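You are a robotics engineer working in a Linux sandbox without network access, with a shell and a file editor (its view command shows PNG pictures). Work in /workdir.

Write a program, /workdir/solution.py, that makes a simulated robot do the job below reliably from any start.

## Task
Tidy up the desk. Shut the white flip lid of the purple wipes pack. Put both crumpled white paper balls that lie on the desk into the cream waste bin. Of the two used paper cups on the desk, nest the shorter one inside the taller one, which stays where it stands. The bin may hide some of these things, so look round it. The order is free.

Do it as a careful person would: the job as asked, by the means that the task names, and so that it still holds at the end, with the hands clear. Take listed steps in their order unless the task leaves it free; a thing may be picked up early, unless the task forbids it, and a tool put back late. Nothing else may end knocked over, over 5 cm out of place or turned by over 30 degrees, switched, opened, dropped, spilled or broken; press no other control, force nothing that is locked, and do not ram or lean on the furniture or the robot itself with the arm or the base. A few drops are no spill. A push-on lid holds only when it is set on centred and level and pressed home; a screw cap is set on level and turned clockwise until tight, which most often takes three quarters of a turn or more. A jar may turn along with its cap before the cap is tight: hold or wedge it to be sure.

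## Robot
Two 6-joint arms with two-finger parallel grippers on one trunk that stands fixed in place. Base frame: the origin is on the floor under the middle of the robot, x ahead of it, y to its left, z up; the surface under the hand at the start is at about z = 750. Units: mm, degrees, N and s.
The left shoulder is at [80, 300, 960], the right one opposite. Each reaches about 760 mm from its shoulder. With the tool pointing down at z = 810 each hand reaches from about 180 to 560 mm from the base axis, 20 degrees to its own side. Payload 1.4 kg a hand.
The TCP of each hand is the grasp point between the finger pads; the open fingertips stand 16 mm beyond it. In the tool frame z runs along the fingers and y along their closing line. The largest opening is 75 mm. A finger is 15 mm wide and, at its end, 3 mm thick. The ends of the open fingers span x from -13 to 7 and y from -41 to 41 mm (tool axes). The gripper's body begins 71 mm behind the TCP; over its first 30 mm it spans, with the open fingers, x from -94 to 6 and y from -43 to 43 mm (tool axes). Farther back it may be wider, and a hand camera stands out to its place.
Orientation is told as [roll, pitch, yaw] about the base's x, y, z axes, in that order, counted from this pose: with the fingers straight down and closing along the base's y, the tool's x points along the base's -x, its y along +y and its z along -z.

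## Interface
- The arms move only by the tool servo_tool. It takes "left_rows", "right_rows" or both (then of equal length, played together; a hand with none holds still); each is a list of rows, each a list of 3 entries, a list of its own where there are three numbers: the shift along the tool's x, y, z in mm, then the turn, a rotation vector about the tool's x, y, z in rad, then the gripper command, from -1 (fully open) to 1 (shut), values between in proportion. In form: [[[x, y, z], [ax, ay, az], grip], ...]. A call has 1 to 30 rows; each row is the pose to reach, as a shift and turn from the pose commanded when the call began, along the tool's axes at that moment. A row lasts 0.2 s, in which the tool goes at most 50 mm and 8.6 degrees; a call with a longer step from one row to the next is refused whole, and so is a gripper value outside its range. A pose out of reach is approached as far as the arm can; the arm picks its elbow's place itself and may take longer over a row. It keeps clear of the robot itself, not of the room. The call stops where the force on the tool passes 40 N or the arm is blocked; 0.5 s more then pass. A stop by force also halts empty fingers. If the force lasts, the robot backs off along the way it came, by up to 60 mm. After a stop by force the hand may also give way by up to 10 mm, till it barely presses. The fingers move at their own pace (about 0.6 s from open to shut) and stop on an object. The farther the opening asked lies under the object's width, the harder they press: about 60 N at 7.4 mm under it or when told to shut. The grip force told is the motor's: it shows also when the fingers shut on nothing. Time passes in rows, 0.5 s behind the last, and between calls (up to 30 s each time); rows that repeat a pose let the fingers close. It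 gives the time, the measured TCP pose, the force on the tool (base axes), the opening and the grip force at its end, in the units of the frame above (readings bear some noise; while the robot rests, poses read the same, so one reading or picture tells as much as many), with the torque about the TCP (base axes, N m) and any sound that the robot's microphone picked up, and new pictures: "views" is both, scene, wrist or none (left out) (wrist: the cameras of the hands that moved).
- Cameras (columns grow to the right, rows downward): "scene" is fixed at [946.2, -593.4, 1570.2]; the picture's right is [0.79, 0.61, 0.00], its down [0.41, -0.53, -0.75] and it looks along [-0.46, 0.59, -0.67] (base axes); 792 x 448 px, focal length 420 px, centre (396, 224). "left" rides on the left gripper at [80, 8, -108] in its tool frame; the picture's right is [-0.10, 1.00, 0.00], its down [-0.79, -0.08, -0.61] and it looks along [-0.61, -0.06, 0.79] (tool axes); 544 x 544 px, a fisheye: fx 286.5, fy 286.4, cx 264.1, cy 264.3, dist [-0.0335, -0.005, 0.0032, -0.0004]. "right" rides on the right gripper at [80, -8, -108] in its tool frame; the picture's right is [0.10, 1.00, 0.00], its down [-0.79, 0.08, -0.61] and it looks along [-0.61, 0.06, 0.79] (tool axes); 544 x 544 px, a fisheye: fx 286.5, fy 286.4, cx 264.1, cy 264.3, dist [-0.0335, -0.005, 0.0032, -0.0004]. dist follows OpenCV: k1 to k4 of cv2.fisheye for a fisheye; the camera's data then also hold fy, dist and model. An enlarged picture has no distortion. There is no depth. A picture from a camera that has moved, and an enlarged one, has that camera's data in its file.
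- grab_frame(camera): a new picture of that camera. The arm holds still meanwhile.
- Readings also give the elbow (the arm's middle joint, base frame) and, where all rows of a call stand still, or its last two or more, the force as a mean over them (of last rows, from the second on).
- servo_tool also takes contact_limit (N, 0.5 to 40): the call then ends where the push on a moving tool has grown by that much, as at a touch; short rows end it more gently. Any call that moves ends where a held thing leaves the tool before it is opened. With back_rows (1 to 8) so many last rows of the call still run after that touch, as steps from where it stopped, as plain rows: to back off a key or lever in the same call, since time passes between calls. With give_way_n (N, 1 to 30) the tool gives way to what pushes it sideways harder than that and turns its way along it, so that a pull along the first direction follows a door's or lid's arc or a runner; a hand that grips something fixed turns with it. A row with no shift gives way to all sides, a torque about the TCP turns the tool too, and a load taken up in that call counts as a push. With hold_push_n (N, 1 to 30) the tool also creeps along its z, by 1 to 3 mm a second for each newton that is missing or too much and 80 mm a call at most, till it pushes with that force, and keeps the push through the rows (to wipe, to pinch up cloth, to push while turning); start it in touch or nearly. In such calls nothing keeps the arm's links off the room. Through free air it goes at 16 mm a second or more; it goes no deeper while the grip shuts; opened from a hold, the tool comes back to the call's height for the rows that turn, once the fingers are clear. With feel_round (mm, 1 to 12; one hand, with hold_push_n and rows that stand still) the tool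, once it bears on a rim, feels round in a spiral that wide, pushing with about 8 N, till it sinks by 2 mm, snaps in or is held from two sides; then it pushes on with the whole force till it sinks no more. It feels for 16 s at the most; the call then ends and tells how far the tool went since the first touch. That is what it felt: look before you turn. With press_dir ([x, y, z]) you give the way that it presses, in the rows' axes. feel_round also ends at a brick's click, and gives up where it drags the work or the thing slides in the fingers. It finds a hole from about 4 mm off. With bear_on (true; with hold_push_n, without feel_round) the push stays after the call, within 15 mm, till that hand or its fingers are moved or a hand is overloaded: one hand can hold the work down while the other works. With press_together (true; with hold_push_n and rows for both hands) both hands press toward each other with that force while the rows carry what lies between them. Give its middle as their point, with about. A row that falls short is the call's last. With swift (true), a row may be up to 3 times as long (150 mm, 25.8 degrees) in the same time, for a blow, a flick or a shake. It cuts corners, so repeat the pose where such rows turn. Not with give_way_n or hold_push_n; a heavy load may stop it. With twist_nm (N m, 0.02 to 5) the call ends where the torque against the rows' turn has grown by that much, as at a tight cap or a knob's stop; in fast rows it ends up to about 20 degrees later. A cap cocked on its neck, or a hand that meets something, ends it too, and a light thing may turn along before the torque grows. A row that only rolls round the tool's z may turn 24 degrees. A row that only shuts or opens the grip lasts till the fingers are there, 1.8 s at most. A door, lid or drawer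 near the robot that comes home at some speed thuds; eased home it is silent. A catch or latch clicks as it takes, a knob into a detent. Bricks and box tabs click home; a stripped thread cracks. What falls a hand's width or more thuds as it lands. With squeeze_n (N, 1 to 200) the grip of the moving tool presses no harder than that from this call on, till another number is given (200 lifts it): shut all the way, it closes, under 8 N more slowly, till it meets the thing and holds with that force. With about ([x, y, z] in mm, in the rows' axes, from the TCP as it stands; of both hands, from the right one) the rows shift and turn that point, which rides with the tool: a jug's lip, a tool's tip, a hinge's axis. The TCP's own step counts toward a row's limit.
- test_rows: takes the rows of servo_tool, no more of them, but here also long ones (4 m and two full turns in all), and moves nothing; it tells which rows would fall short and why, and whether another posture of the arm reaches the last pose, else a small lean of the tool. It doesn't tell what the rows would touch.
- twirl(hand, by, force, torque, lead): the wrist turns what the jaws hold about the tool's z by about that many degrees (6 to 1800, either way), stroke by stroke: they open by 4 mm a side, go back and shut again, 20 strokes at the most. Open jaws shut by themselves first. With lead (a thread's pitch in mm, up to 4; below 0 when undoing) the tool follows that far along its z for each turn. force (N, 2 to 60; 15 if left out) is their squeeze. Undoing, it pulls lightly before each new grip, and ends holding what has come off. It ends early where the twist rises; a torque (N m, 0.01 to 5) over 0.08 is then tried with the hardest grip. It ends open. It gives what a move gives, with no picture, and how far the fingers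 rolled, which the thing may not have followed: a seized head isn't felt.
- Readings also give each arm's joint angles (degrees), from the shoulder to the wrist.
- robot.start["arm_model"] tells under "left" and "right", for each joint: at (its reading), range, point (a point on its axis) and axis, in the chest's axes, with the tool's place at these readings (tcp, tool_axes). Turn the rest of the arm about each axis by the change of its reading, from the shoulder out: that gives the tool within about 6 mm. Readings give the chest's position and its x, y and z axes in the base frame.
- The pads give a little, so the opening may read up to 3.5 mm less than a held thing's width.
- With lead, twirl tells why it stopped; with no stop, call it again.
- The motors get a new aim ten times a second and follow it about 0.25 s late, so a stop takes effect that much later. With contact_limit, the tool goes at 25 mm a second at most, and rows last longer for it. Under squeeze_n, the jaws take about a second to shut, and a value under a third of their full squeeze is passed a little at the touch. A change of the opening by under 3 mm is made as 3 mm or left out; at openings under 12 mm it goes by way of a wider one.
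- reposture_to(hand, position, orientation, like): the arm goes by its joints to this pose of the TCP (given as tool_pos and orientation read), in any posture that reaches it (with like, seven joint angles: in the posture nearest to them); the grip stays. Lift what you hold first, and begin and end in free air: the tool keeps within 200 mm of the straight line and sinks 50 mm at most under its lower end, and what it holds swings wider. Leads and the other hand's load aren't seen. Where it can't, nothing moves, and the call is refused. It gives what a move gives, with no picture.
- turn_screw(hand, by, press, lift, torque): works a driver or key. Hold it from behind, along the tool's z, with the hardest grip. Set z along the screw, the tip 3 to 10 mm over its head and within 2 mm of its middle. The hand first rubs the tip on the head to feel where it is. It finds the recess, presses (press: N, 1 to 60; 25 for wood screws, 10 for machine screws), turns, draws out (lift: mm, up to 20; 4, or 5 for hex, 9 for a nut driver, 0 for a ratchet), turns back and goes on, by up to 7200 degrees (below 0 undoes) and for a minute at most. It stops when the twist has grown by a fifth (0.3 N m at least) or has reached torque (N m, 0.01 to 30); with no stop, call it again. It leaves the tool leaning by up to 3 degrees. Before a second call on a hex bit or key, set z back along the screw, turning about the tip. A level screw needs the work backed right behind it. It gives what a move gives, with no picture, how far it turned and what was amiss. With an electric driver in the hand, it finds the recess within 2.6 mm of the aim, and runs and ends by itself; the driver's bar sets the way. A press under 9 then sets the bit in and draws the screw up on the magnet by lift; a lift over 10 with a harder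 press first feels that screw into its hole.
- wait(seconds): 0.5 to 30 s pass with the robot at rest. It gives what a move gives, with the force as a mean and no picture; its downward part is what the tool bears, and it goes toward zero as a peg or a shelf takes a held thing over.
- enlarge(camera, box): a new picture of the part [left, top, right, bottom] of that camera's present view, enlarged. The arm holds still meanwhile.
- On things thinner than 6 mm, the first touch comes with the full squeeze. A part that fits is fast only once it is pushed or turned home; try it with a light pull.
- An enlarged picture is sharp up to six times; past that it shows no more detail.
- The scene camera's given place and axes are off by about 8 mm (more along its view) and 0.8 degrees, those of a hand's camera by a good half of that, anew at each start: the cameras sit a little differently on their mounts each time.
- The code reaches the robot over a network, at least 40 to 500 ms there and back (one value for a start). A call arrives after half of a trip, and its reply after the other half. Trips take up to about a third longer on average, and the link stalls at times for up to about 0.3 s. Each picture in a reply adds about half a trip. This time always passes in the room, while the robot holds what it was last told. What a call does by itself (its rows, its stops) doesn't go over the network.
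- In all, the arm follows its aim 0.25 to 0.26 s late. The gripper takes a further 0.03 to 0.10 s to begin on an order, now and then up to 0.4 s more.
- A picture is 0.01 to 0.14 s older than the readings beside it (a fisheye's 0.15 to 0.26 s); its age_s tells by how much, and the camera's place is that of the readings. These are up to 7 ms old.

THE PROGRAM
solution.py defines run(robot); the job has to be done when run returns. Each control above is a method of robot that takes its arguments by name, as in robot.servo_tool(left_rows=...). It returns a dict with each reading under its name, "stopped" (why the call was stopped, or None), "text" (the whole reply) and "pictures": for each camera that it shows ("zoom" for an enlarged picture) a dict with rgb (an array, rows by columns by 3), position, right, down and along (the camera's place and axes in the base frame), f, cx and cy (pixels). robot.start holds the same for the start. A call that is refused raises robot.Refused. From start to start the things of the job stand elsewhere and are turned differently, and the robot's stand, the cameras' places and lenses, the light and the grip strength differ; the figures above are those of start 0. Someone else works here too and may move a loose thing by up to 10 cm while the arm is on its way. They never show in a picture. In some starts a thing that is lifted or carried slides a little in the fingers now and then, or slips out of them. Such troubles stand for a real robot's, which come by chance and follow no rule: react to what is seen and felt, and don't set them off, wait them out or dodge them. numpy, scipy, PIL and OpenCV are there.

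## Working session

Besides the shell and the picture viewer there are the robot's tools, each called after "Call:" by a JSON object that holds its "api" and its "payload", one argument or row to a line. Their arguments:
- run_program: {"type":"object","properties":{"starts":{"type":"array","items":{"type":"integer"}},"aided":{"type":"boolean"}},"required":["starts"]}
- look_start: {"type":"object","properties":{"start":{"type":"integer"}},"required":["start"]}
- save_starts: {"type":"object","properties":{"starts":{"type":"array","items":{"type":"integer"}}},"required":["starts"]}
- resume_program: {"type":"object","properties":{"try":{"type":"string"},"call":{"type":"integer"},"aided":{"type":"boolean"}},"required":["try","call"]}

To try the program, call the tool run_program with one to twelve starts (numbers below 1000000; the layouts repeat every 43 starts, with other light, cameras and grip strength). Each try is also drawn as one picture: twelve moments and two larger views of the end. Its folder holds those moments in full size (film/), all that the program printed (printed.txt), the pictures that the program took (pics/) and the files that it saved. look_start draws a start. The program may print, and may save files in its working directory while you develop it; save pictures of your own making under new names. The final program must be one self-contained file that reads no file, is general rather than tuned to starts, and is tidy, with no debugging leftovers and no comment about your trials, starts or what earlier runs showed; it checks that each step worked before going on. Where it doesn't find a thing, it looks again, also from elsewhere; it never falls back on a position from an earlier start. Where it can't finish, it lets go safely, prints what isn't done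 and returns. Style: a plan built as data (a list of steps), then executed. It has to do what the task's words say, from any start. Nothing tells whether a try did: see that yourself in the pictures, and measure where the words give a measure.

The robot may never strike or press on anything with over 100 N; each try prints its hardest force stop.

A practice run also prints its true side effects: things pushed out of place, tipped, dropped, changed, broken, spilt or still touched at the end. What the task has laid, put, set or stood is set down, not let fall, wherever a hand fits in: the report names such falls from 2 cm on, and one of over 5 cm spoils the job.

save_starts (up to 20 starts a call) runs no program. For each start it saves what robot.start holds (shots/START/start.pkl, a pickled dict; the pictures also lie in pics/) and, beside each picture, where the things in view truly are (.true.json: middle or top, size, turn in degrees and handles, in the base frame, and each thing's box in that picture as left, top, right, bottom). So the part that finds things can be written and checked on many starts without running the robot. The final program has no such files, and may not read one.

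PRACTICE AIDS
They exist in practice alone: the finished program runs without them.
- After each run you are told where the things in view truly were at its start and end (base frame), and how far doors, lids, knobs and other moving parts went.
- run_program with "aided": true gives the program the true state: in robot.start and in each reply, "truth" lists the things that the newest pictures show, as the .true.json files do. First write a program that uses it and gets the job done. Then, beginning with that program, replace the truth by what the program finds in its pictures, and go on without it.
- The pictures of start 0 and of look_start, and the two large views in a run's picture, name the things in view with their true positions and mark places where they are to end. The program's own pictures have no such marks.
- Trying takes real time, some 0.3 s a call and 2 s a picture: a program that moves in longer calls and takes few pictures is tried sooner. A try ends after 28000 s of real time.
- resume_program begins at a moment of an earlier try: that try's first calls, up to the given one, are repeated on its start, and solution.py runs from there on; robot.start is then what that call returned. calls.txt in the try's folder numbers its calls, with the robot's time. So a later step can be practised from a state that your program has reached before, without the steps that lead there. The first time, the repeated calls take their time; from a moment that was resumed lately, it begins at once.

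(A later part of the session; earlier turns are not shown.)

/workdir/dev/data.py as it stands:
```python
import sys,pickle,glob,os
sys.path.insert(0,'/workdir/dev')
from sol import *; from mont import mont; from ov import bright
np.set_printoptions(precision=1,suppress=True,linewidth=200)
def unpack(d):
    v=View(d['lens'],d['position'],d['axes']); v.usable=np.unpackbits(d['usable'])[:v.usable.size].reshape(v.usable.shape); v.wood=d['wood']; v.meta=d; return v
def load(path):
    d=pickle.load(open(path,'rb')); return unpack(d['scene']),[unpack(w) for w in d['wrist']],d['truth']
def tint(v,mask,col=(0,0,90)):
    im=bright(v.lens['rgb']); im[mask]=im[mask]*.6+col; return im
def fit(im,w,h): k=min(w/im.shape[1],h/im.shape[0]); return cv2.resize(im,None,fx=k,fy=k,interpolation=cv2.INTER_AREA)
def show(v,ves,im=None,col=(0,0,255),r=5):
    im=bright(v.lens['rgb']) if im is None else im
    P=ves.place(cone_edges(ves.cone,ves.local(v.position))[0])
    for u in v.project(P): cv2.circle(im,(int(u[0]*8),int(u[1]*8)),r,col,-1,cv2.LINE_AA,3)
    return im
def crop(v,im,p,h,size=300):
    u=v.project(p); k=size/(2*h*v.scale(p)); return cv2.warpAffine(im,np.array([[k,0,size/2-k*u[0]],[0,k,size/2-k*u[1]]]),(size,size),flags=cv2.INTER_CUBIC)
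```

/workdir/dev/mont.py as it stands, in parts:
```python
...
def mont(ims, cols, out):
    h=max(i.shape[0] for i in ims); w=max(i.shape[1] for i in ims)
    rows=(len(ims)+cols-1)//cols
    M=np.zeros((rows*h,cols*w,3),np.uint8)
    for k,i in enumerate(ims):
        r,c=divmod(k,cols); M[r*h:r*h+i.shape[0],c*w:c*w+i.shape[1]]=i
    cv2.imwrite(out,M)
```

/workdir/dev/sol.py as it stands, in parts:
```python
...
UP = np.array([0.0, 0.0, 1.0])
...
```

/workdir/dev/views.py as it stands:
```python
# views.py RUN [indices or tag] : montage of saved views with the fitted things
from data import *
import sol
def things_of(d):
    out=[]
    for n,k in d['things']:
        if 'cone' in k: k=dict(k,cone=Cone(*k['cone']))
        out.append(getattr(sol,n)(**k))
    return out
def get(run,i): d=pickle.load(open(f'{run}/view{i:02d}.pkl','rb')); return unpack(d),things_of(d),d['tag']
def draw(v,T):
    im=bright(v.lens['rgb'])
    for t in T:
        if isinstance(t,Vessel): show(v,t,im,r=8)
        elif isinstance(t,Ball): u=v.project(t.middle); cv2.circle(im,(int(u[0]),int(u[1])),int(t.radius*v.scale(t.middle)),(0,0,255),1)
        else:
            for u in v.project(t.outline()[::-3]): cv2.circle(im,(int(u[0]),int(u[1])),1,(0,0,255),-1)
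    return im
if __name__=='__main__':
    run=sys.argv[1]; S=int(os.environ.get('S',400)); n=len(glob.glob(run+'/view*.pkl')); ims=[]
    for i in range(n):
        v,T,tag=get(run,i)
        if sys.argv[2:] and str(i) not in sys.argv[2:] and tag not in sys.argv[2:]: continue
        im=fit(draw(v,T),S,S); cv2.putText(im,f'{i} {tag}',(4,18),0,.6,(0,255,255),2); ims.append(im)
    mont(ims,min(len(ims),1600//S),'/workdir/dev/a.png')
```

Call:
{"api": "run_program", "payload": {
  "starts": [4351,100844,33412,645060,185822,39117,516033,14359,868686,221452,382187,73835]
}}

```text
start 4351: the program ran to its end; ended at 390 s after 209 calls; force stops 0; side effects: none; picture: runs/044_start4351/film.png
truly, at the start (base frame, mm): wipes lid middle [660.0, 154.0, 845.0], turned to 100.0 degrees (shut 0.0, open 150.0); paper ball middle [722.0, -348.0, 773.0]; waste bin middle [486.0, -162.0, 878.0], turned 51.0 degrees; paper ball middle [487.0, 155.0, 768.0]; used paper cup middle [445.0, -394.0, 799.0], turned -92.0 degrees; tall used paper cup middle [712.0, -169.0, 808.0], turned -94.0 degrees; binned tissue middle [480.0, -177.0, 765.0], its own corners [[491.0, -231.0, 796.0], [576.0, -185.0, 760.0], [459.0, -136.0, 786.0], [395.0, -177.0, 754.0]], 71% lying open; wet wipe middle [660.0, 120.0, 799.0], its own corners [[592.0, 82.0, 798.0], [593.0, 153.0, 802.0], [728.0, 153.0, 802.0], [727.0, 82.0, 798.0]], 36% lying open; discarded note middle [487.0, -122.0, 754.0], its own corners [[518.0, -166.0, 754.0], [531.0, -92.0, 754.0], [457.0, -78.0, 754.0], [443.0, -153.0, 754.0]], 100% lying open; charging plug middle [665.0, -519.0, 754.0], turned 90.0 degrees; wet wipes pack middle [660.0, 120.0, 781.0], turned -90.0 degrees
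truly, at the end (base frame, mm): wipes lid middle [665.0, 117.0, 816.0], turned to -0.0 degrees (shut 0.0, open 150.0); paper ball middle [451.0, -180.0, 784.0]; waste bin middle [500.0, -137.0, 878.0], turned 52.0 degrees; paper ball middle [435.0, -114.0, 777.0]; used paper cup middle [712.0, -169.0, 843.0], turned 19.0 degrees; tall used paper cup middle [712.0, -169.0, 808.0], turned -93.0 degrees; binned tissue middle [497.0, -153.0, 762.0], its own corners [[513.0, -198.0, 791.0], [590.0, -159.0, 760.0], [472.0, -107.0, 782.0], [410.0, -155.0, 754.0]], 74% lying open; discarded note middle [503.0, -95.0, 754.0], its own corners [[534.0, -139.0, 754.0], [547.0, -64.0, 754.0], [472.0, -51.0, 754.0], [459.0, -126.0, 754.0]], 100% lying open
truly, parts that move: wipes lid turns from 0 (shut) to 150 (open) degrees: 100 at the start, -0 to 100 on the way, -0 at the end; small notebook cover turns from 0 (shut) to 175 (open) degrees: -0 at the start, -0 to -0 on the way, -0 at the end; earbud case lid turns from 0 (shut) to 105 (open) degrees: -0 at the start, -0 to -0 on the way, -0 at the end; ctrl key slides from 0 (shut) to 1 (open) mm: -0 at the start, -0 to -0 on the way, -0 at the end; fn key slides from 0 (shut) to 1 (open) mm: -0 at the start, -0 to -0 on the way, -0 at the end; click pad slides from 0 (shut) to 1 (open) mm: -0 at the start, -0 to -0 on the way, -0 at the end; lock key slides from 0 (shut) to 1 (open) mm: -0 at the start, -0 to -0 on the way, -0 at the end; back arrow key slides from 0 (shut) to 1 (open) mm: -0 at the start, -0 to -0 on the way, -0 at the end
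Could not nest the short cup in the tall one this time: there is too little room at the cups.
Could not nest the short cup in the tall one this time: there is too little room at the cups.
Could not nest the short cup in the tall one this time: the short cup does not sit in the tall one.
Could not nest the short cup in the tall one this time: a cup is not to be found.
Could not nest the short cup in the tall one this time: a cup is not to be found.
Could not nest the short cup in the tall one this time: a cup is not to be found.
Could not nest the short cup in the tall one this time: a cup is not to be found.
Could not nest the short cup in the tall one this time: a cup is not to be found.
Could not nest the short cup in the tall one this time: a cup is not to be found.
Not done: nest the short cup in the tall one.

start 100844: the program ran to its end; ended at 417 s after 196 calls; force stops 0; side effects: none; picture: runs/044_start100844/film.png
truly, at the start (base frame, mm): wipes lid middle [710.0, 204.0, 845.0], turned to 100.0 degrees (shut 0.0, open 150.0); paper ball middle [772.0, -298.0, 773.0]; waste bin middle [503.0, -56.0, 878.0], turned 67.0 degrees; paper ball middle [537.0, 205.0, 768.0]; used paper cup middle [535.0, -347.0, 799.0], turned -23.0 degrees; tall used paper cup middle [687.0, -276.0, 808.0], turned 22.0 degrees; wet wipe middle [710.0, 170.0, 799.0], its own corners [[642.0, 132.0, 798.0], [643.0, 203.0, 802.0], [778.0, 203.0, 802.0], [777.0, 132.0, 798.0]], 36% lying open; wet wipes pack middle [710.0, 170.0, 781.0], turned -90.0 degrees; charging plug middle [715.0, -469.0, 754.0], turned 90.0 degrees
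truly, at the end (base frame, mm): wipes lid middle [710.0, 169.0, 816.0], turned to -0.0 degrees (shut 0.0, open 150.0); paper ball middle [552.0, -97.0, 778.0]; waste bin middle [503.0, -56.0, 878.0], turned 67.0 degrees; used paper cup middle [689.0, -278.0, 843.0], turned -16.0 degrees; tall used paper cup middle [690.0, -278.0, 808.0], turned 29.0 degrees
truly, parts that move: wipes lid turns from 0 (shut) to 150 (open) degrees: 100 at the start, -0 to 100 on the way, -0 at the end; small notebook cover turns from 0 (shut) to 175 (open) degrees: -0 at the start, -0 to -0 on the way, -0 at the end; earbud case lid turns from 0 (shut) to 105 (open) degrees: -0 at the start, -0 to -0 on the way, -0 at the end; ctrl key slides from 0 (shut) to 1 (open) mm: -0 at the start, -0 to -0 on the way, -0 at the end; fn key slides from 0 (shut) to 1 (open) mm: -0 at the start, -0 to -0 on the way, -0 at the end; click pad slides from 0 (shut) to 1 (open) mm: -0 at the start, -0 to -0 on the way, -0 at the end; lock key slides from 0 (shut) to 1 (open) mm: -0 at the start, -0 to -0 on the way, -0 at the end; shift key slides from 0 (shut) to 1 (open) mm: -0 at the start, -0 to -0 on the way, -0 at the end
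Could not put the other paper ball into the bin this time: there is too little room at a paper ball.
Could not put the other paper ball into the bin this time: there is too little room at a paper ball.
The desk is tidy.

start 33412: the program ran to its end; ended at 491 s after 212 calls; force stops 0; side effects: none; picture: runs/044_start33412/film.png
truly, at the start (base frame, mm): wipes lid middle [660.0, 154.0, 845.0], turned to 100.0 degrees (shut 0.0, open 150.0); paper ball middle [722.0, -348.0, 773.0]; waste bin middle [539.0, -101.0, 878.0], turned 177.0 degrees; paper ball middle [487.0, 155.0, 768.0]; used paper cup middle [455.0, -365.0, 799.0], turned 170.0 degrees; tall used paper cup middle [627.0, -309.0, 808.0], turned 34.0 degrees; wet wipe middle [660.0, 120.0, 799.0], its own corners [[592.0, 82.0, 798.0], [593.0, 153.0, 802.0], [728.0, 153.0, 802.0], [727.0, 82.0, 798.0]], 36% lying open; wet wipes pack middle [660.0, 120.0, 781.0], turned -90.0 degrees; charging plug middle [665.0, -519.0, 754.0], turned 90.0 degrees
truly, at the end (base frame, mm): wipes lid middle [660.0, 119.0, 816.0], turned to -0.0 degrees (shut 0.0, open 150.0); waste bin middle [539.0, -101.0, 878.0], turned 177.0 degrees; used paper cup middle [627.0, -309.0, 843.0], turned -124.0 degrees; tall used paper cup middle [627.0, -309.0, 808.0], turned 34.0 degrees
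truly, parts that move: wipes lid turns from 0 (shut) to 150 (open) degrees: 100 at the start, -0 to 100 on the way, -0 at the end; small notebook cover turns from 0 (shut) to 175 (open) degrees: -0 at the start, -0 to -0 on the way, -0 at the end; earbud case lid turns from 0 (shut) to 105 (open) degrees: -0 at the start, -0 to -0 on the way, -0 at the end; forward arrow key slides from 0 (shut) to 1 (open) mm: -0 at the start, -0 to -0 on the way, -0 at the end; down arrow key slides from 0 (shut) to 1 (open) mm: -0 at the start, -0 to -0 on the way, -0 at the end; end key slides from 0 (shut) to 1 (open) mm: -0 at the start, -0 to -0 on the way, -0 at the end; up arrow key slides from 0 (shut) to 1 (open) mm: -0 at the start, -0 to -0 on the way, -0 at the end; back arrow key slides from 0 (shut) to 1 (open) mm: -0 at the start, -0 to -0 on the way, -0 at the end
Could not put the other paper ball into the bin this time: there is too little room at a paper ball.
The desk is tidy.

start 645060: the program ran to its end; ended at 338 s after 175 calls; force stops 0; side effects: none; picture: runs/044_start645060/film.png
truly, at the start (base frame, mm): wipes lid middle [710.0, 204.0, 845.0], turned to 100.0 degrees (shut 0.0, open 150.0); paper ball middle [772.0, -298.0, 773.0]; waste bin middle [504.0, -69.0, 878.0], turned 94.0 degrees; paper ball middle [537.0, 205.0, 768.0]; used paper cup middle [510.0, -353.0, 799.0], turned 60.0 degrees; tall used paper cup middle [706.0, -218.0, 808.0], turned 1.0 degrees; binned tissue middle [510.0, -84.0, 765.0], its own corners [[554.0, -116.0, 795.0], [586.0, -25.0, 760.0], [466.0, -68.0, 786.0], [447.0, -142.0, 754.0]], 72% lying open; discarded note middle [478.0, -39.0, 754.0], its own corners [[530.0, -51.0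, 754.0], [490.0, 14.0, 754.0], [425.0, -27.0, 754.0], [466.0, -91.0, 754.0]], 100% lying open; wet wipe middle [710.0, 170.0, 799.0], its own corners [[642.0, 132.0, 798.0], [643.0, 203.0, 802.0], [778.0, 203.0, 802.0], [777.0, 132.0, 798.0]], 36% lying open; wet wipes pack middle [710.0, 170.0, 781.0], turned -90.0 degrees
truly, at the end (base frame, mm): wipes lid middle [710.0, 169.0, 816.0], turned to -0.0 degrees (shut 0.0, open 150.0); paper ball middle [465.0, -120.0, 781.0]; waste bin middle [504.0, -69.0, 878.0], turned 94.0 degrees; paper ball middle [473.0, -54.0, 773.0]; used paper cup middle [704.0, -218.0, 843.0], turned 95.0 degrees; tall used paper cup middle [704.0, -218.0, 808.0], turned 5.0 degrees; binned tissue middle [513.0, -86.0, 760.0], its own corners [[556.0, -110.0, 792.0], [586.0, -26.0, 759.0], [468.0, -76.0, 760.0], [453.0, -145.0, 755.0]], 72% lying open
truly, parts that move: wipes lid turns from 0 (shut) to 150 (open) degrees: 100 at the start, -0 to 100 on the way, -0 at the end; small notebook cover turns from 0 (shut) to 175 (open) degrees: -0 at the start, -0 to -0 on the way, -0 at the end; earbud case lid turns from 0 (shut) to 105 (open) degrees: -0 at the start, -0 to -0 on the way, -0 at the end; forward arrow key slides from 0 (shut) to 1 (open) mm: -0 at the start, -0 to -0 on the way, -0 at the end; down arrow key slides from 0 (shut) to 1 (open) mm: -0 at the start, -0 to -0 on the way, -0 at the end; ctrl key slides from 0 (shut) to 1 (open) mm: -0 at the start, -0 to -0 on the way, -0 at the end; fn key slides from 0 (shut) to 1 (open) mm: -0 at the start, -0 to -0 on the way, -0 at the end; click pad slides from 0 (shut) to 1 (open) mm: -0 at the start, -0 to -0 on the way, -0 at the end
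Could not put the other paper ball into the bin this time: there is too little room at a paper ball.
The desk is tidy.

start 185822: the program did not end by itself; ended at 89 s after 55 calls; force stops 0; side effects: none; picture: runs/044_start185822/film.png
truly, at the start (base frame, mm): wipes lid middle [710.0, 254.0, 845.0], turned to 100.0 degrees (shut 0.0, open 150.0); paper ball middle [772.0, -248.0, 773.0]; waste bin middle [524.0, -20.0, 878.0], turned -164.0 degrees; paper ball middle [537.0, 255.0, 768.0]; used paper cup middle [598.0, -282.0, 799.0], turned -85.0 degrees; tall used paper cup middle [750.0, -50.0, 808.0], turned -161.0 degrees; wet wipe middle [710.0, 220.0, 799.0], its own corners [[642.0, 182.0, 798.0], [643.0, 253.0, 802.0], [778.0, 253.0, 802.0], [777.0, 182.0, 798.0]], 36% lying open; binned tissue middle [538.0, -11.0, 765.0], its own corners [[560.0, 39.0, 795.0], [465.0, 51.0, 760.0], [530.0, -58.0, 787.0], [607.0, -61.0, 754.0]], 72% lying open; wet wipes pack middle [710.0, 220.0, 781.0], turned -90.0 degrees; charging plug middle [715.0, -419.0, 754.0], turned 90.0 degrees
truly, at the end (base frame, mm): wipes lid middle [710.0, 254.0, 845.0], turned to 100.0 degrees (shut 0.0, open 150.0); paper ball middle [772.0, -248.0, 773.0]; waste bin middle [524.0, -20.0, 878.0], turned -164.0 degrees; paper ball middle [496.0, 0.0, 772.0]; used paper cup middle [598.0, -282.0, 799.0], turned -85.0 degrees; tall used paper cup middle [750.0, -50.0, 808.0], turned -161.0 degrees; wet wipe middle [710.0, 220.0, 799.0], its own corners [[642.0, 182.0, 798.0], [643.0, 253.0, 802.0], [778.0, 253.0, 802.0], [777.0, 182.0, 798.0]], 36% lying open; wet wipes pack middle [710.0, 220.0, 781.0], turned -90.0 degrees; small notebook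 cover middle [913.0, 383.0, 754.0], turned to -0.0 degrees (shut 0.0, open 175.0); small notebook middle [913.0, 383.0, 752.0], turned 39.0 degrees; earbud case lid middle [914.0, 230.0, 771.0], turned to -0.0 degrees (shut 0.0, open 105.0); earbud case middle [915.0, 230.0, 757.0], turned -78.0 degrees; ctrl key middle [918.0, 152.0, 766.0], slid to -0.0 (shut 0.0, open 1.0); fn key middle [918.0, 131.0, 766.0], slid to -0.0 (shut 0.0, open 1.0); shift key middle [936.0, 142.0, 766.0], slid to -0.0 (shut 0.0, open 1.0); lock key middle [918.0, 112.0, 766.0], slid to -0.0 (shut 0.0, open 1.0)
truly, parts that move: wipes lid turns from 0 (shut) to 150 (open) degrees: 100 at the start, 100 to 100 on the way, 100 at the end; small notebook cover turns from 0 (shut) to 175 (open) degrees: -0 at the start, -0 to -0 on the way, -0 at the end; earbud case lid turns from 0 (shut) to 105 (open) degrees: -0 at the start, -0 to -0 on the way, -0 at the end; ctrl key slides from 0 (shut) to 1 (open) mm: -0 at the start, -0 to -0 on the way, -0 at the end; fn key slides from 0 (shut) to 1 (open) mm: -0 at the start, -0 to -0 on the way, -0 at the end; forward arrow key slides from 0 (shut) to 1 (open) mm: -0 at the start, -0 to -0 on the way, -0 at the end; click pad slides from 0 (shut) to 1 (open) mm: -0 at the start, -0 to -0 on the way, -0 at the end; shift key slides from 0 (shut) to 1 (open) mm: -0 at the start, -0 to -0 on the way, -0 at the end
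Could not put the other paper ball into the bin this time: there is too little room at a paper ball.

start 39117: the program ran to its end; ended at 331 s after 183 calls; force stops 0; side effects: none; picture: runs/044_start39117/film.png
truly, at the start (base frame, mm): wipes lid middle [710.0, 204.0, 845.0], turned to 100.0 degrees (shut 0.0, open 150.0); paper ball middle [772.0, -298.0, 773.0]; waste bin middle [503.0, -82.0, 878.0], turned 96.0 degrees; paper ball middle [537.0, 205.0, 768.0]; used paper cup middle [547.0, -411.0, 799.0], turned 98.0 degrees; tall used paper cup middle [710.0, -216.0, 808.0], turned -9.0 degrees; wet wipe middle [710.0, 170.0, 799.0], its own corners [[642.0, 132.0, 798.0], [643.0, 203.0, 802.0], [778.0, 203.0, 802.0], [777.0, 132.0, 798.0]], 36% lying open; wet wipes pack middle [710.0, 170.0, 781.0], turned -90.0 degrees; charging plug middle [715.0, -469.0, 754.0], turned 90.0 degrees
truly, at the end (base frame, mm): wipes lid middle [710.0, 169.0, 816.0], turned to -0.0 degrees (shut 0.0, open 150.0); paper ball middle [500.0, -77.0, 783.0]; waste bin middle [503.0, -82.0, 878.0], turned 96.0 degrees; used paper cup middle [708.0, -218.0, 843.0], turned 141.0 degrees; tall used paper cup middle [708.0, -218.0, 808.0], turned -16.0 degrees
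truly, parts that move: wipes lid turns from 0 (shut) to 150 (open) degrees: 100 at the start, -0 to 100 on the way, -0 at the end; small notebook cover turns from 0 (shut) to 175 (open) degrees: -0 at the start, -0 to -0 on the way, -0 at the end; earbud case lid turns from 0 (shut) to 105 (open) degrees: -0 at the start, -0 to -0 on the way, -0 at the end; ctrl key slides from 0 (shut) to 1 (open) mm: -0 at the start, -0 to -0 on the way, -0 at the end; fn key slides from 0 (shut) to 1 (open) mm: -0 at the start, -0 to -0 on the way, -0 at the end; click pad slides from 0 (shut) to 1 (open) mm: -0 at the start, -0 to -0 on the way, -0 at the end; lock key slides from 0 (shut) to 1 (open) mm: -0 at the start, -0 to -0 on the way, -0 at the end; shift key slides from 0 (shut) to 1 (open) mm: -0 at the start, -0 to -0 on the way, -0 at the end
Could not put the other paper ball into the bin this time: there is too little room at a paper ball.
The desk is tidy.

start 516033: the program ran to its end; ended at 326 s after 159 calls; force stops 0; side effects: none; picture: runs/044_start516033/film.png
truly, at the start (base frame, mm): wipes lid middle [660.0, 204.0, 845.0], turned to 100.0 degrees (shut 0.0, open 150.0); paper ball middle [722.0, -298.0, 773.0]; waste bin middle [576.0, -76.0, 878.0], turned -10.0 degrees; paper ball middle [487.0, 205.0, 768.0]; used paper cup middle [568.0, -321.0, 799.0], turned 47.0 degrees; tall used paper cup middle [833.0, -259.0, 808.0], turned -125.0 degrees; wet wipe middle [660.0, 170.0, 799.0], its own corners [[592.0, 132.0, 798.0], [593.0, 203.0, 802.0], [728.0, 203.0, 802.0], [727.0, 132.0, 798.0]], 36% lying open; wet wipes pack middle [660.0, 170.0, 781.0], turned -90.0 degrees; charging plug middle [665.0, -469.0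, 754.0], turned 90.0 degrees
truly, at the end (base frame, mm): wipes lid middle [664.0, 168.0, 816.0], turned to -0.0 degrees (shut 0.0, open 150.0); paper ball middle [563.0, -13.0, 780.0]; waste bin middle [576.0, -76.0, 878.0], turned -10.0 degrees; used paper cup middle [815.0, -275.0, 843.0], turned 53.0 degrees; tall used paper cup middle [815.0, -275.0, 808.0], turned -127.0 degrees
truly, parts that move: wipes lid turns from 0 (shut) to 150 (open) degrees: 100 at the start, -0 to 100 on the way, -0 at the end; small notebook cover turns from 0 (shut) to 175 (open) degrees: -0 at the start, -0 to -0 on the way, -0 at the end; earbud case lid turns from 0 (shut) to 105 (open) degrees: -0 at the start, -0 to -0 on the way, -0 at the end; ctrl key slides from 0 (shut) to 1 (open) mm: -0 at the start, -0 to -0 on the way, -0 at the end; fn key slides from 0 (shut) to 1 (open) mm: -0 at the start, -0 to -0 on the way, -0 at the end; shift key slides from 0 (shut) to 1 (open) mm: -0 at the start, -0 to -0 on the way, -0 at the end; forward arrow key slides from 0 (shut) to 1 (open) mm: -0 at the start, -0 to -0 on the way, -0 at the end; down arrow key slides from 0 (shut) to 1 (open) mm: -0 at the start, -0 to -0 on the way, -0 at the end
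The desk is tidy.

start 14359: the program ran to its end; ended at 328 s after 163 calls; force stops 0; side effects: none; picture: runs/044_start14359/film.png
truly, at the start (base frame, mm): wipes lid middle [610.0, 154.0, 845.0], turned to 100.0 degrees (shut 0.0, open 150.0); paper ball middle [672.0, -348.0, 773.0]; waste bin middle [434.0, -145.0, 878.0], turned 90.0 degrees; paper ball middle [437.0, 155.0, 768.0]; used paper cup middle [433.0, -425.0, 799.0], turned 121.0 degrees; tall used paper cup middle [631.0, -146.0, 808.0], turned -38.0 degrees; binned tissue middle [439.0, -161.0, 765.0], its own corners [[481.0, -195.0, 795.0], [518.0, -106.0, 760.0], [397.0, -142.0, 785.0], [372.0, -214.0, 754.0]], 71% lying open; charging plug middle [615.0, -519.0, 754.0], turned 90.0 degrees; wet wipe middle [610.0, 120.0, 799.0], its own corners [[542.0, 82.0, 798.0], [543.0, 153.0, 802.0], [678.0, 153.0, 802.0], [677.0, 82.0, 798.0]], 36% lying open; wet wipes pack middle [610.0, 120.0, 781.0], turned -90.0 degrees; discarded note middle [410.0, -113.0, 754.0], its own corners [[461.0, -128.0, 754.0], [425.0, -62.0, 754.0], [358.0, -98.0, 754.0], [395.0, -165.0, 754.0]], 100% lying open; drinking bottle middle [805.0, -435.0, 845.0], turned -90.0 degrees; bottle cap middle [805.0, -437.0, 940.0], turned -90.0 degrees; small notebook cover middle [813.0, 283.0, 754.0], turned to -0.0 degrees (shut 0.0, open 175.0); small notebook middle [813.0, 283.0, 752.0], turned 39.0 degrees
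truly, at the end (base frame, mm): wipes lid middle [612.0, 118.0, 816.0], turned to -0.0 degrees (shut 0.0, open 150.0); paper ball middle [381.0, -127.0, 778.0]; waste bin middle [416.0, -116.0, 878.0], turned 86.0 degrees; paper ball middle [398.0, -82.0, 778.0]; used paper cup middle [631.0, -146.0, 848.0], turned 175.0 degrees; tall used paper cup middle [631.0, -146.0, 808.0], turned -39.0 degrees; binned tissue middle [420.0, -130.0, 761.0], its own corners [[461.0, -167.0, 795.0], [502.0, -82.0, 760.0], [368.0, -101.0, 767.0], [349.0, -179.0, 754.0]], 74% lying open; discarded note middle [394.0, -80.0, 754.0], its own corners [[443.0, -101.0, 754.0], [415.0, -31.0, 754.0], [344.0, -59.0, 754.0], [373.0, -130.0, 754.0]], 100% lying open
truly, parts that move: wipes lid turns from 0 (shut) to 150 (open) degrees: 100 at the start, -0 to 100 on the way, -0 at the end; small notebook cover turns from 0 (shut) to 175 (open) degrees: -0 at the start, -0 to -0 on the way, -0 at the end; earbud case lid turns from 0 (shut) to 105 (open) degrees: -0 at the start, -0 to -0 on the way, -0 at the end; second shift key slides from 0 (shut) to 1 (open) mm: -0 at the start, -0 to -0 on the way, -0 at the end; click pad slides from 0 (shut) to 1 (open) mm: -0 at the start, -0 to -0 on the way, -0 at the end; space key slides from 0 (shut) to 1 (open) mm: -0 at the start, -0 to -0 on the way, -0 at the end; enter key slides from 0 (shut) to 1 (open) mm: -0 at the start, -0 to -0 on the way, -0 at the end; backspace key slides from 0 (shut) to 1 (open) mm: -0 at the start, -0 to -0 on the way, -0 at the end
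Could not nest the short cup in the tall one this time: there is too little room at the cups.
Could not nest the short cup in the tall one this time: there is too little room at the cups.
The desk is tidy.

start 868686: the program ran to its end; ended at 281 s after 151 calls; force stops 0; side effects: none; picture: runs/044_start868686/film.png
truly, at the start (base frame, mm): wipes lid middle [660.0, 204.0, 845.0], turned to 100.0 degrees (shut 0.0, open 150.0); paper ball middle [722.0, -298.0, 773.0]; waste bin middle [477.0, -80.0, 878.0], turned 95.0 degrees; paper ball middle [487.0, 205.0, 768.0]; used paper cup middle [481.0, -304.0, 799.0], turned 2.0 degrees; tall used paper cup middle [674.0, -156.0, 808.0], turned 152.0 degrees; wet wipe middle [660.0, 170.0, 799.0], its own corners [[592.0, 132.0, 798.0], [593.0, 203.0, 802.0], [728.0, 203.0, 802.0], [727.0, 132.0, 798.0]], 36% lying open; wet wipes pack middle [660.0, 170.0, 781.0], turned -90.0 degrees; charging plug middle [665.0, -469.0, 754.0], turned 90.0 degrees
truly, at the end (base frame, mm): wipes lid middle [666.0, 167.0, 816.0], turned to -0.0 degrees (shut 0.0, open 150.0); waste bin middle [477.0, -80.0, 878.0], turned 95.0 degrees; used paper cup middle [673.0, -158.0, 843.0], turned 39.0 degrees; tall used paper cup middle [673.0, -158.0, 808.0], turned 152.0 degrees
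truly, parts that move: wipes lid turns from 0 (shut) to 150 (open) degrees: 100 at the start, -0 to 100 on the way, -0 at the end; small notebook cover turns from 0 (shut) to 175 (open) degrees: -0 at the start, -0 to -0 on the way, -0 at the end; earbud case lid turns from 0 (shut) to 105 (open) degrees: -0 at the start, -0 to -0 on the way, -0 at the end; ctrl key slides from 0 (shut) to 1 (open) mm: -0 at the start, -0 to -0 on the way, -0 at the end; fn key slides from 0 (shut) to 1 (open) mm: -0 at the start, -0 to -0 on the way, -0 at the end; shift key slides from 0 (shut) to 1 (open) mm: -0 at the start, -0 to -0 on the way, -0 at the end; lock key slides from 0 (shut) to 1 (open) mm: -0 at the start, -0 to -0 on the way, -0 at the end; forward arrow key slides from 0 (shut) to 1 (open) mm: -0 at the start, -0 to -0 on the way, -0 at the end
The desk is tidy.

start 221452: the program ran to its end; ended at 263 s after 147 calls; force stops 0; side effects: none; picture: runs/044_start221452/film.png
truly, at the start (base frame, mm): wipes lid middle [660.0, 204.0, 845.0], turned to 100.0 degrees (shut 0.0, open 150.0); paper ball middle [722.0, -298.0, 773.0]; waste bin middle [441.0, -36.0, 878.0], turned -97.0 degrees; paper ball middle [487.0, 205.0, 768.0]; used paper cup middle [460.0, -260.0, 799.0], turned -123.0 degrees; tall used paper cup middle [681.0, -212.0, 808.0], turned -33.0 degrees; wet wipe middle [660.0, 170.0, 799.0], its own corners [[592.0, 132.0, 798.0], [593.0, 203.0, 802.0], [728.0, 203.0, 802.0], [727.0, 132.0, 798.0]], 36% lying open; wet wipes pack middle [660.0, 170.0, 781.0], turned -90.0 degrees; charging plug middle [665.0, -469.0, 754.0], turned 90.0 degrees
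truly, at the end (base frame, mm): wipes lid middle [664.0, 168.0, 816.0], turned to -0.0 degrees (shut 0.0, open 150.0); waste bin middle [441.0, -36.0, 878.0], turned -97.0 degrees; used paper cup middle [681.0, -212.0, 849.0], turned -158.0 degrees; tall used paper cup middle [681.0, -212.0, 808.0], turned -33.0 degrees
truly, parts that move: wipes lid turns from 0 (shut) to 150 (open) degrees: 100 at the start, -0 to 100 on the way, -0 at the end; small notebook cover turns from 0 (shut) to 175 (open) degrees: -0 at the start, -0 to -0 on the way, -0 at the end; earbud case lid turns from 0 (shut) to 105 (open) degrees: -0 at the start, -0 to -0 on the way, -0 at the end; ctrl key slides from 0 (shut) to 1 (open) mm: -0 at the start, -0 to -0 on the way, -0 at the end; fn key slides from 0 (shut) to 1 (open) mm: -0 at the start, -0 to -0 on the way, -0 at the end; forward arrow key slides from 0 (shut) to 1 (open) mm: -0 at the start, -0 to -0 on the way, -0 at the end; down arrow key slides from 0 (shut) to 1 (open) mm: -0 at the start, -0 to -0 on the way, -0 at the end; end key slides from 0 (shut) to 1 (open) mm: -0 at the start, -0 to -0 on the way, -0 at the end
The desk is tidy.

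start 382187: the program ran to its end; ended at 302 s after 136 calls; force stops 0; side effects: none; picture: runs/044_start382187/film.png
truly, at the start (base frame, mm): wipes lid middle [660.0, 204.0, 845.0], turned to 100.0 degrees (shut 0.0, open 150.0); paper ball middle [722.0, -298.0, 773.0]; waste bin middle [495.0, -107.0, 878.0], turned 5.0 degrees; paper ball middle [487.0, 205.0, 768.0]; used paper cup middle [619.0, -328.0, 799.0], turned -154.0 degrees; tall used paper cup middle [814.0, -273.0, 808.0], turned 143.0 degrees; binned tissue middle [480.0, -114.0, 765.0], its own corners [[449.0, -158.0, 796.0], [541.0, -187.0, 759.0], [495.0, -69.0, 786.0], [421.0, -52.0, 754.0]], 71% lying open; discarded note middle [524.0, -80.0, 754.0], its own corners [[514.0, -133.0, 754.0], [577.0, -91.0, 754.0], [535.0, -27.0, 754.0], [472.0, -70.0, 754.0]], 100% lying open; wet wipe middle [660.0, 170.0, 799.0], its own corners [[592.0, 132.0, 798.0], [593.0, 203.0, 802.0], [728.0, 203.0, 802.0], [727.0, 132.0, 798.0]], 36% lying open; wet wipes pack middle [660.0, 170.0, 781.0], turned -90.0 degrees; charging plug middle [665.0, -469.0, 754.0], turned 90.0 degrees
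truly, at the end (base frame, mm): wipes lid middle [660.0, 204.0, 845.0], turned to 100.0 degrees (shut 0.0, open 150.0); paper ball middle [467.0, -119.0, 777.0]; waste bin middle [495.0, -107.0, 878.0], turned 5.0 degrees; paper ball middle [517.0, -148.0, 779.0]; used paper cup middle [814.0, -273.0, 843.0], turned -149.0 degrees; tall used paper cup middle [814.0, -273.0, 808.0], turned 143.0 degrees; binned tissue middle [483.0, -113.0, 763.0], its own corners [[453.0, -158.0, 794.0], [542.0, -188.0, 775.0], [503.0, -65.0, 787.0], [420.0, -52.0, 754.0]], 77% lying open
truly, parts that move: wipes lid turns from 0 (shut) to 150 (open) degrees: 100 at the start, 100 to 100 on the way, 100 at the end; small notebook cover turns from 0 (shut) to 175 (open) degrees: -0 at the start, -0 to -0 on the way, -0 at the end; earbud case lid turns from 0 (shut) to 105 (open) degrees: -0 at the start, -0 to -0 on the way, -0 at the end; ctrl key slides from 0 (shut) to 1 (open) mm: -0 at the start, -0 to -0 on the way, -0 at the end; fn key slides from 0 (shut) to 1 (open) mm: -0 at the start, -0 to -0 on the way, -0 at the end; shift key slides from 0 (shut) to 1 (open) mm: -0 at the start, -0 to -0 on the way, -0 at the end; forward arrow key slides from 0 (shut) to 1 (open) mm: -0 at the start, -0 to -0 on the way, -0 at the end; down arrow key slides from 0 (shut) to 1 (open) mm: -0 at the start, -0 to -0 on the way, -0 at the end
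Could not put the other paper ball into the bin this time: there is too little room at a paper ball.
Could not shut the lid of the wipes pack this time: there is too little room at the wipes pack.
Could not shut the lid of the wipes pack this time: there is too little room at the wipes pack.
Could not shut the lid of the wipes pack this time: there is too little room at the wipes pack.
Could not shut the lid of the wipes pack this time: there is too little room at the wipes pack.
Could not shut the lid of the wipes pack this time: there is too little room at the wipes pack.
Could not shut the lid of the wipes pack this time: there is too little room at the wipes pack.
Could not shut the lid of the wipes pack this time: there is too little room at the wipes pack.
Could not shut the lid of the wipes pack this time: there is too little room at the wipes pack.
Could not shut the lid of the wipes pack this time: there is too little room at the wipes pack.
Not done: shut the lid of the wipes pack.

start 73835: the program ran to its end; ended at 287 s after 158 calls; force stops 0; side effects: none; picture: runs/044_start73835/film.png
truly, at the start (base frame, mm): wipes lid middle [660.0, 154.0, 845.0], turned to 100.0 degrees (shut 0.0, open 150.0); paper ball middle [722.0, -348.0, 773.0]; waste bin middle [504.0, -99.0, 878.0], turned -175.0 degrees; paper ball middle [487.0, 155.0, 768.0]; used paper cup middle [483.0, -402.0, 799.0], turned -152.0 degrees; tall used paper cup middle [804.0, -312.0, 808.0], turned 174.0 degrees; wet wipe middle [660.0, 120.0, 799.0], its own corners [[592.0, 82.0, 798.0], [593.0, 153.0, 802.0], [728.0, 153.0, 802.0], [727.0, 82.0, 798.0]], 36% lying open; wet wipes pack middle [660.0, 120.0, 781.0], turned -90.0 degrees; charging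 plug middle [665.0, -519.0, 754.0], turned 90.0 degrees
truly, at the end (base frame, mm): wipes lid middle [665.0, 117.0, 816.0], turned to -0.0 degrees (shut 0.0, open 150.0); waste bin middle [504.0, -99.0, 878.0], turned -175.0 degrees; used paper cup middle [802.0, -314.0, 847.0], turned -110.0 degrees; tall used paper cup middle [802.0, -313.0, 808.0], turned 179.0 degrees
truly, parts that move: wipes lid turns from 0 (shut) to 150 (open) degrees: 100 at the start, -0 to 100 on the way, -0 at the end; small notebook cover turns from 0 (shut) to 175 (open) degrees: -0 at the start, -0 to -0 on the way, -0 at the end; earbud case lid turns from 0 (shut) to 105 (open) degrees: -0 at the start, -0 to -0 on the way, -0 at the end; forward arrow key slides from 0 (shut) to 1 (open) mm: -0 at the start, -0 to -0 on the way, -0 at the end; down arrow key slides from 0 (shut) to 1 (open) mm: -0 at the start, -0 to -0 on the way, -0 at the end; end key slides from 0 (shut) to 1 (open) mm: -0 at the start, -0 to -0 on the way, -0 at the end; up arrow key slides from 0 (shut) to 1 (open) mm: -0 at the start, -0 to -0 on the way, -0 at the end; back arrow key slides from 0 (shut) to 1 (open) mm: -0 at the start, -0 to -0 on the way, -0 at the end
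The desk is tidy.
```

```bash
cd /workdir/runs; ls 044_start185822 | head -30; tail -n 5 044_start185822/printed.txt; tail -n 12 044_start185822/out.txt | cut -c1-200; tail -n 4 044_start185822/calls.txt | cut -c1-250; echo ----; grep -n "^pack\|^survey\|^lid \|==" 044_start382187/out.txt | cut -c1-260 | head -14
```

```text
calls.txt
film
film.png
out.txt
pics
printed.txt
solution.py
view00.pkl
view01.pkl
view02.pkl
view03.pkl
view04.pkl
view05.pkl
view06.pkl
view07.pkl
view08.pkl
view09.pkl
view10.pkl
view11.pkl
Could not put the other paper ball into the bin this time: there is too little room at a paper ball.
== look over the desk
  play 25 want [ 54.6 -40.1  68.4   7.3   3.8  -3.9] left [ 0.2  0.5  0.2 -0.3 -0.1  0.3] [-0.1  0.9 -2.6] at [ -9.8 119.1] 
cups (array([ 579.8, -285.2,  750. ]), 0.96, 0.73) (array([729.5, -47.3, 750. ]), 0.71, 0.96)
pack [694. 216. 750.] 4.0 0.64 [693.5 220.  750. ] 1.0 0.54
[view 11 survey]
survey [] ('Vessel', array([505.3, -20.7, 877.5])) ('Vessel', array([ 579.8, -285.2,  799. ])) ('Vessel', array([733.9, -51.3, 807.5])) ('Pack', array([693.5, 220. , 784. ])) ('Ball', array([ 755.1, -
== put the other paper ball into the bin 12
ball grip right [ 755.1 -252.2  772.4] -7 -9.0 57.0 0.0 6.1
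ball grip right [ 755.1 -252.2  772.4] -14 -9.0 57.0 0.0 3.93
FAILED put the other paper ball into the bin there is too little room at a paper ball
== shut the lid of the wipes pack 12
lid left -10.0 45.0 23.94
52 74.6 s enlarge
53 74.7 s enlarge
54 83.5 s servo_tool
55 88.9 s servo_tool
----
1:== look over the desk
7:pack [700. 196. 750.] 270.0 0.46 [701.5 200.  750. ] 450.0 -0.12
19:survey [] ('Vessel', array([494.1, -98.9, 877.5])) ('Vessel', array([ 618.1, -324.5,  799. ])) ('Vessel', array([ 817. , -270.3,  807.5])) ('Pack', array([700., 196., 784.])) ('Ball', array([488.3, 218.8, 770.5])) ('Ball', array([ 718.1, -295.8,  773.1]))
20:== put a paper ball into the bin 12
48:== look over the desk
51:pack [700. 196. 750.] 270.0 0.46 [702. 200. 750.] 449.0 -0.13
53:survey [] ('Vessel', array([494.1, -99.2, 877.5])) ('Vessel', array([ 618. , -324.5,  799. ])) ('Vessel', array([ 817.1, -270.3,  807.5])) ('Pack', array([700., 196., 784.])) ('Ball', array([ 718.1, -295.8,  773.1]))
54:== put the other paper ball into the bin 12
56:== shut the lid of the wipes pack 12
58:== nest the short cup in the tall one 12
121:pack [700. 196. 750.] 270.0 0.45 [702. 200. 750.] 449.0 -0.11
123:survey [] ('Vessel', array([494. , -99.3, 877.5])) ('Vessel', array([ 814.9, -270.9,  824. ])) ('Pack', array([700., 196., 784.])) ('Ball', array([ 720.9, -295.9,  772.4]))
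124:== put the other paper ball into the bin 12
151:== look over the desk
```

```bash
cd /workdir/runs; ls -la --time-style=full-iso 044_start185822 | awk '{print $5,$7,$9}' | tail -n 20 | column -c 200; for s in 645060 39117 516033; do ls -la --time-style=full-iso 044_start$s/view00.pkl 044_start$s/out.txt | awk '{print $7,$9}'; done; free -m; dmesg 2>/dev/null | tail -n 5; cat /sys/fs/cgroup/memory.max /sys/fs/cgroup/memory.peak /sys/fs/cgroup/memory.events 2>/dev/null; df -h /workdir /tmp | cat; cd ../dev; S=800 python3 views.py ../runs/044_start382187 0
```

```text
22:34:03.545978307 044_start645060/out.txt
22:23:34.178030296 044_start645060/view00.pkl
22:31:58.589350434 044_start39117/out.txt
22:21:23.518300466 044_start39117/view00.pkl
22:31:41.978923391 044_start516033/out.txt
22:21:22.176136049 044_start516033/view00.pkl
               total        used        free      shared  buff/cache   available
Mem:            3984         362        2831          13        1029        3622
Swap:              0           0           0
Filesystem      Size  Used Avail Use% Mounted on
/dev/vda        252G   12G   70G  14% /
/dev/vda        252G   12G   70G  14% /bash: column: command not found
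```

View /workdir/dev/a.png

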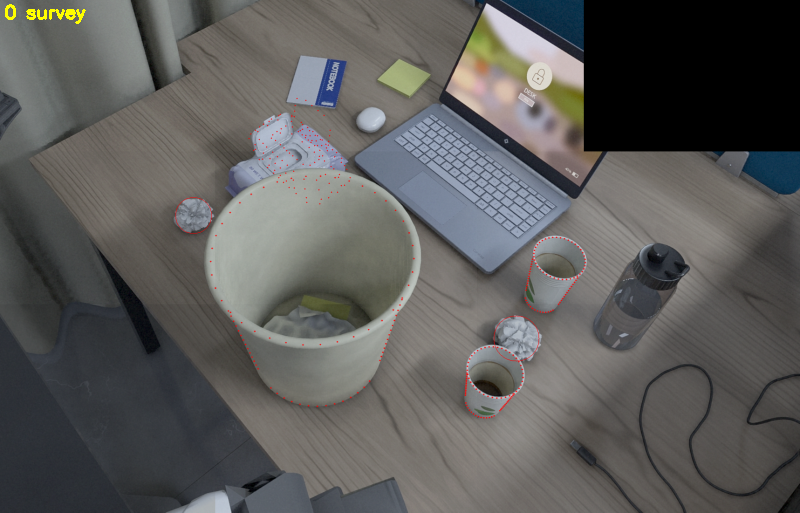

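```bash
cd /workdir/dev; sed -n '152,175p' ../runs/044_start516033/out.txt | cut -c1-190; grep -n "view" ../runs/044_start4351/out.txt | sed -n '36,46p' | tr '\n' ' '; cat > t50.py <<'E'
from views import *
ims=[]
for run,idx in ((sys.argv[1],sys.argv[2].split(',')),(sys.argv[3],sys.argv[4].split(','))):
    for i in idx:
        v,T,tag=get(run,int(i)); c=[t for t in T if isinstance(t,Vessel)][-1]
        im=crop(v,draw(v,T),c.foot+UP*110,130,320); cv2.putText(im,f'{i} {tag}',(4,18),0,.6,(0,255,255),2); ims.append(im)
mont(ims,5,'a.png')
E
```

```text
  play 4 want [ 0.1  2.3 -0.  -2.8 -0.1 -0.1] left [ 0.1  0.1 -0.1  0.2 -0.1  0.1] [-0.1  1.  -1.1] at [76.3 40.5] 
[view 34 cup]
cup 115.0 [ 828.7 -268.8  753.8] [-0.2 -0.1 -0.7] [ 0.5 -3.1  0. ] 0.86
  over [ 0.3 -1.   1.9] 2.5 34.65
  play 5 want [ 0.1  2.7 -0.2 -2.3 -0.1  0.1] left [ 0.1  0.2  0.5  0.3 -0.1 -0.2] [-1.7  0.7 -8. ] at [78.8 39.8] 
  play 2 want [ 0.1  0.2  0.5  0.3 -0.1 -0.2] left [ 0.1 -0.4  0.1  0.1 -0.1  0.2] [0.2 1.1 4.1] at [79.4 40.2] 
  play 6 want [ 0.1 -0.4  0.1  0.1 -0.1  0.2] left [ 0.1 -0.2 -0.4 -0.3 -0.1  0.1] [1.6 1.  7.4] at [79.2 40.7] 
[view 35 cup]
cup 115.0 [ 819.6 -270.4  748.4] [-8.2 -1.5 -5.4] [ 0.3 -2.2  0. ] 0.96
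  over [ 6.7  0.5 -2. ] 2.5 34.61
  play 10 want [ -0.1 -15.4  32.5 -16.9   0.1  -0. ] left [ 0.  -0.   0.1 -0.   0.1 -0.1] [-0.1  0.7  0.3] at [63.8 73. ] 
[view 36 stack]
  play 29 want [-22.5 -70.8  45.5 105.8  -0.5  -2.1] left [ 0.   0.1 -0.1  0.4  0.1 -0. ] [-1.   0.6  0.1] at [ -7.1 118.6] 
stack [ 808.5 -279.2  750. ] [0.34, 0.35, 0.67, 0.89, 0.84, 0.76, 0.78, 0.65]
[view 37 survey]
survey [] ('Vessel', array([568.1, -75.6, 877.5])) ('Vessel', array([ 808.5, -279.2,  820. ])) ('Pack', array([659.5, 169.5, 784. ]))
END [] 35.14
188:[view 35 cup] 192:[view 36 cup] 197:[view 37 cup] 201:[view 38 cup] 205:[view 39 cup] 209:[view 40 stack] 213:[view 41 survey] 216:[view 42 round] 219:[view 43 round] 222:[view 44 round] 225:[view 45 round] 
```

```bash
cd /workdir/dev; python3 t50.py ../runs/044_start516033 32,33,34,35,36 ../runs/044_start4351 39,40,41,44,45
```

```text
(no output)
```

View /workdir/dev/a.png

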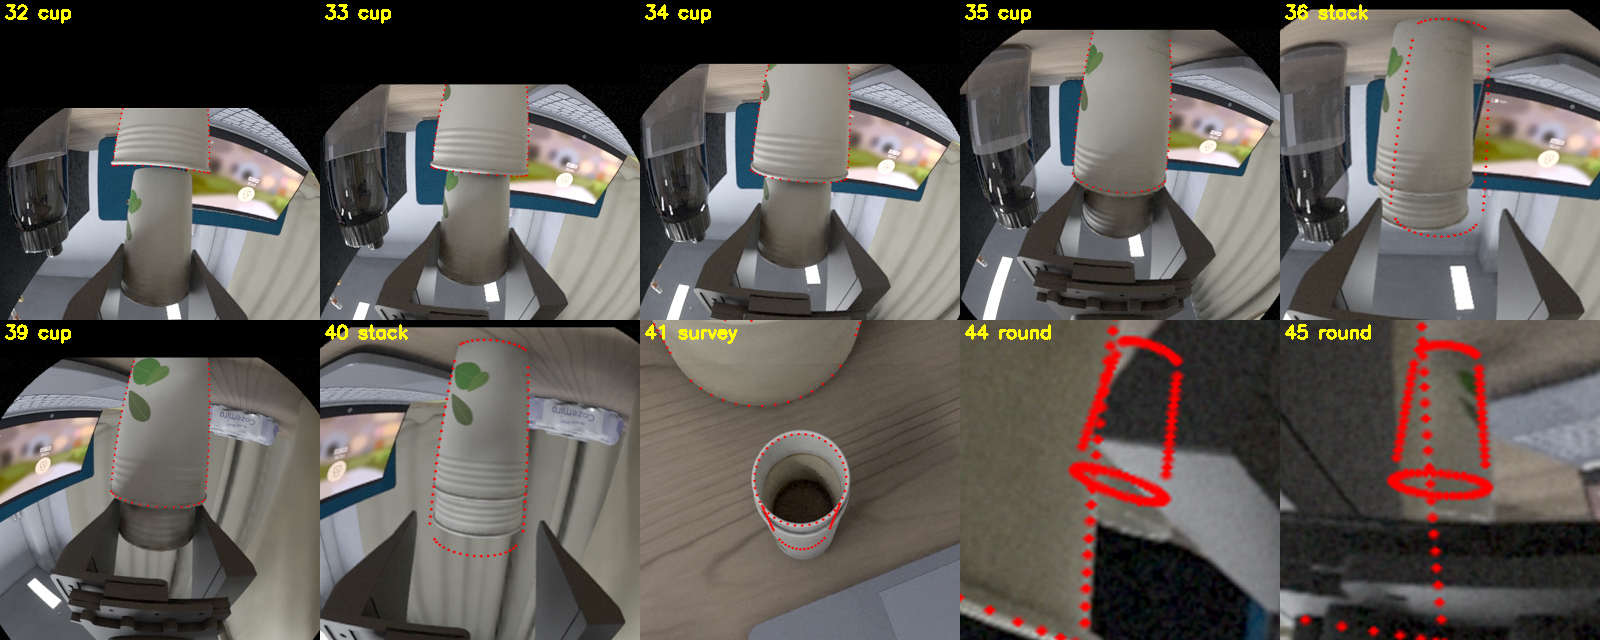

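```bash
cd /workdir/dev; cat > t51.py <<'E'
import glob,re,sys,numpy as np
def vec(s): return np.array([float(x) for x in s.split()])
for f in sorted(sum((glob.glob(g+'/out.txt') for g in sys.argv[1:]),[])):
    L=open(f).read().split('\n'); ov=[i for i,l in enumerate(L) if l.startswith('  over')]
    if len(ov)<4: continue
    z=[vec(re.findall(r'\[([^\]]*)\]',l)[2]) for l in L[ov[-2]:ov[-1]] if l.startswith('  play')]
    hang=[l for l in L if l.startswith('placing')][-1].split()
    cups=[vec(re.findall(r'\[([^\]]*)\]',l)[0]) for l in L if l.startswith('cup 115')]
    st=[l for l in L if l.startswith('stack')]
    pk=[l.split()[-1] for l in L if l.startswith('pack')][:1]
    sh=[float(x) for x in re.findall(r'\[([^\]]*)\]',st[0])[1].split(',')] if st else [0]*8
    print(f[8:-8],'z',[float(a[2]) for a in z],'lean',hang[2],'hang',round(float(hang[-1])),'moved',(cups[-1]-cups[-4])[:2].round(),'stack',sh[1],max(sh[2:]),'lid',*pk)
E
python3 t51.py '../runs/04[014]*'
```

```text
040_start1051 z [-0.8, -0.1] lean -7.0 hang 79 moved [-0.  4.] stack 0.68 0.93 lid 0.51
040_start2003 z [1.2, 2.2, 1.1] lean 0.0 hang 61 moved [4. 2.] stack 0.61 0.94 lid 0.51
040_start3014 z [1.5, 0.6] lean -3.0 hang 70 moved [2. 4.] stack 0.67 0.91 lid 0.58
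040_start4012 z [-0.4] lean 0.0 hang 60 moved [7. 2.] stack 0.67 0.91 lid 0.53
040_start5000 z [-0.0] lean 0.0 hang 62 moved [-1.  5.] stack 0.62 0.98 lid 0.47
040_start6010 z [1.6] lean -9.0 hang 77 moved [ 2. -3.] stack 0.65 0.94 lid 0.53
041_start31 z [-0.5] lean 0.0 hang 61 moved [ 1. -3.] stack 0.59 0.77 lid 0.53
041_start32 z [2.5, 4.1, -1.5] lean 0.0 hang 60 moved [-0. -4.] stack 0.62 0.88 lid 0.39
041_start34 z [1.4, 1.5] lean -1.0 hang 76 moved [2. 4.] stack 0.62 0.9 lid 0.56
041_start35 z [0.3] lean 0.0 hang 62 moved [ 1. -1.] stack 0.54 0.8 lid 0.52
041_start36 z [0.8] lean 0.0 hang 60 moved [ 0. -2.] stack 0.63 0.83 lid 0.37
041_start37 z [2.9, 1.3, -2.2] lean 0.0 hang 60 moved [1. 0.] stack 0.66 0.74 lid 0.48
041_start38 z [1.0] lean -3.0 hang 59 moved [-2. -1.] stack 0.71 0.85 lid 0.54
041_start39 z [0.7] lean 0.0 hang 61 moved [0. 2.] stack 0.65 0.93 lid 0.51
041_start40 z [0.5, -1.9, -0.1] lean -2.0 hang 77 moved [1. 0.] stack 0.34 0.85 lid 0.37
041_start41 z [2.0, -0.5] lean 0.0 hang 60 moved [ 0. -3.] stack 0.67 0.89 lid 0.45
041_start42 z [1.1] lean 0.0 hang 61 moved [-1. -2.] stack 0.6 0.79 lid 0.52
044_start100844 z [2.8, 1.4, 1.3] lean 0.0 hang 60 moved [1. 3.] stack 0.67 0.83 lid 0.54
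044_start14359 z [0.1] lean 0.0 hang 58 moved [ 0. -4.] stack 0.66 0.85 lid 0.52
044_start221452 z [1.6, -0.2] lean 0.0 hang 61 moved [ 1. -1.] stack 0.7 0.95 lid 0.58
044_start33412 z [1.1] lean 0.0 hang 61 moved [ 2. -3.] stack 0.63 0.91 lid 0.52
044_start382187 z [4.3, 1.8, 3.6] lean 0.0 hang 77 moved [ 2. -0.] stack 0.55 0.91 lid -0.12
044_start39117 z [-0.4] lean 0.0 hang 59 moved [ 1. -1.] stack 0.59 0.73 lid 0.52
044_start4351 z [1.7] lean -4.0 hang 76 moved [5. 9.] stack 0.63 0.73 lid 0.45
044_start516033 z [-8.0, 4.1, 7.4] lean -9.0 hang 68 moved [-6. -1.] stack 0.35 0.89 lid 0.48
044_start645060 z [3.3, 1.8] lean 0.0 hang 62 moved [ 0. -1.] stack 0.68 0.91 lid 0.43
044_start73835 z [5.1, 4.3, 1.0] lean -1.0 hang 76 moved [-1. -0.] stack 0.66 0.91 lid 0.45
044_start868686 z [2.4, 3.9, -2.8] lean 0.0 hang 61 moved [ 1. -4.] stack 0.59 0.95 lid 0.51
```

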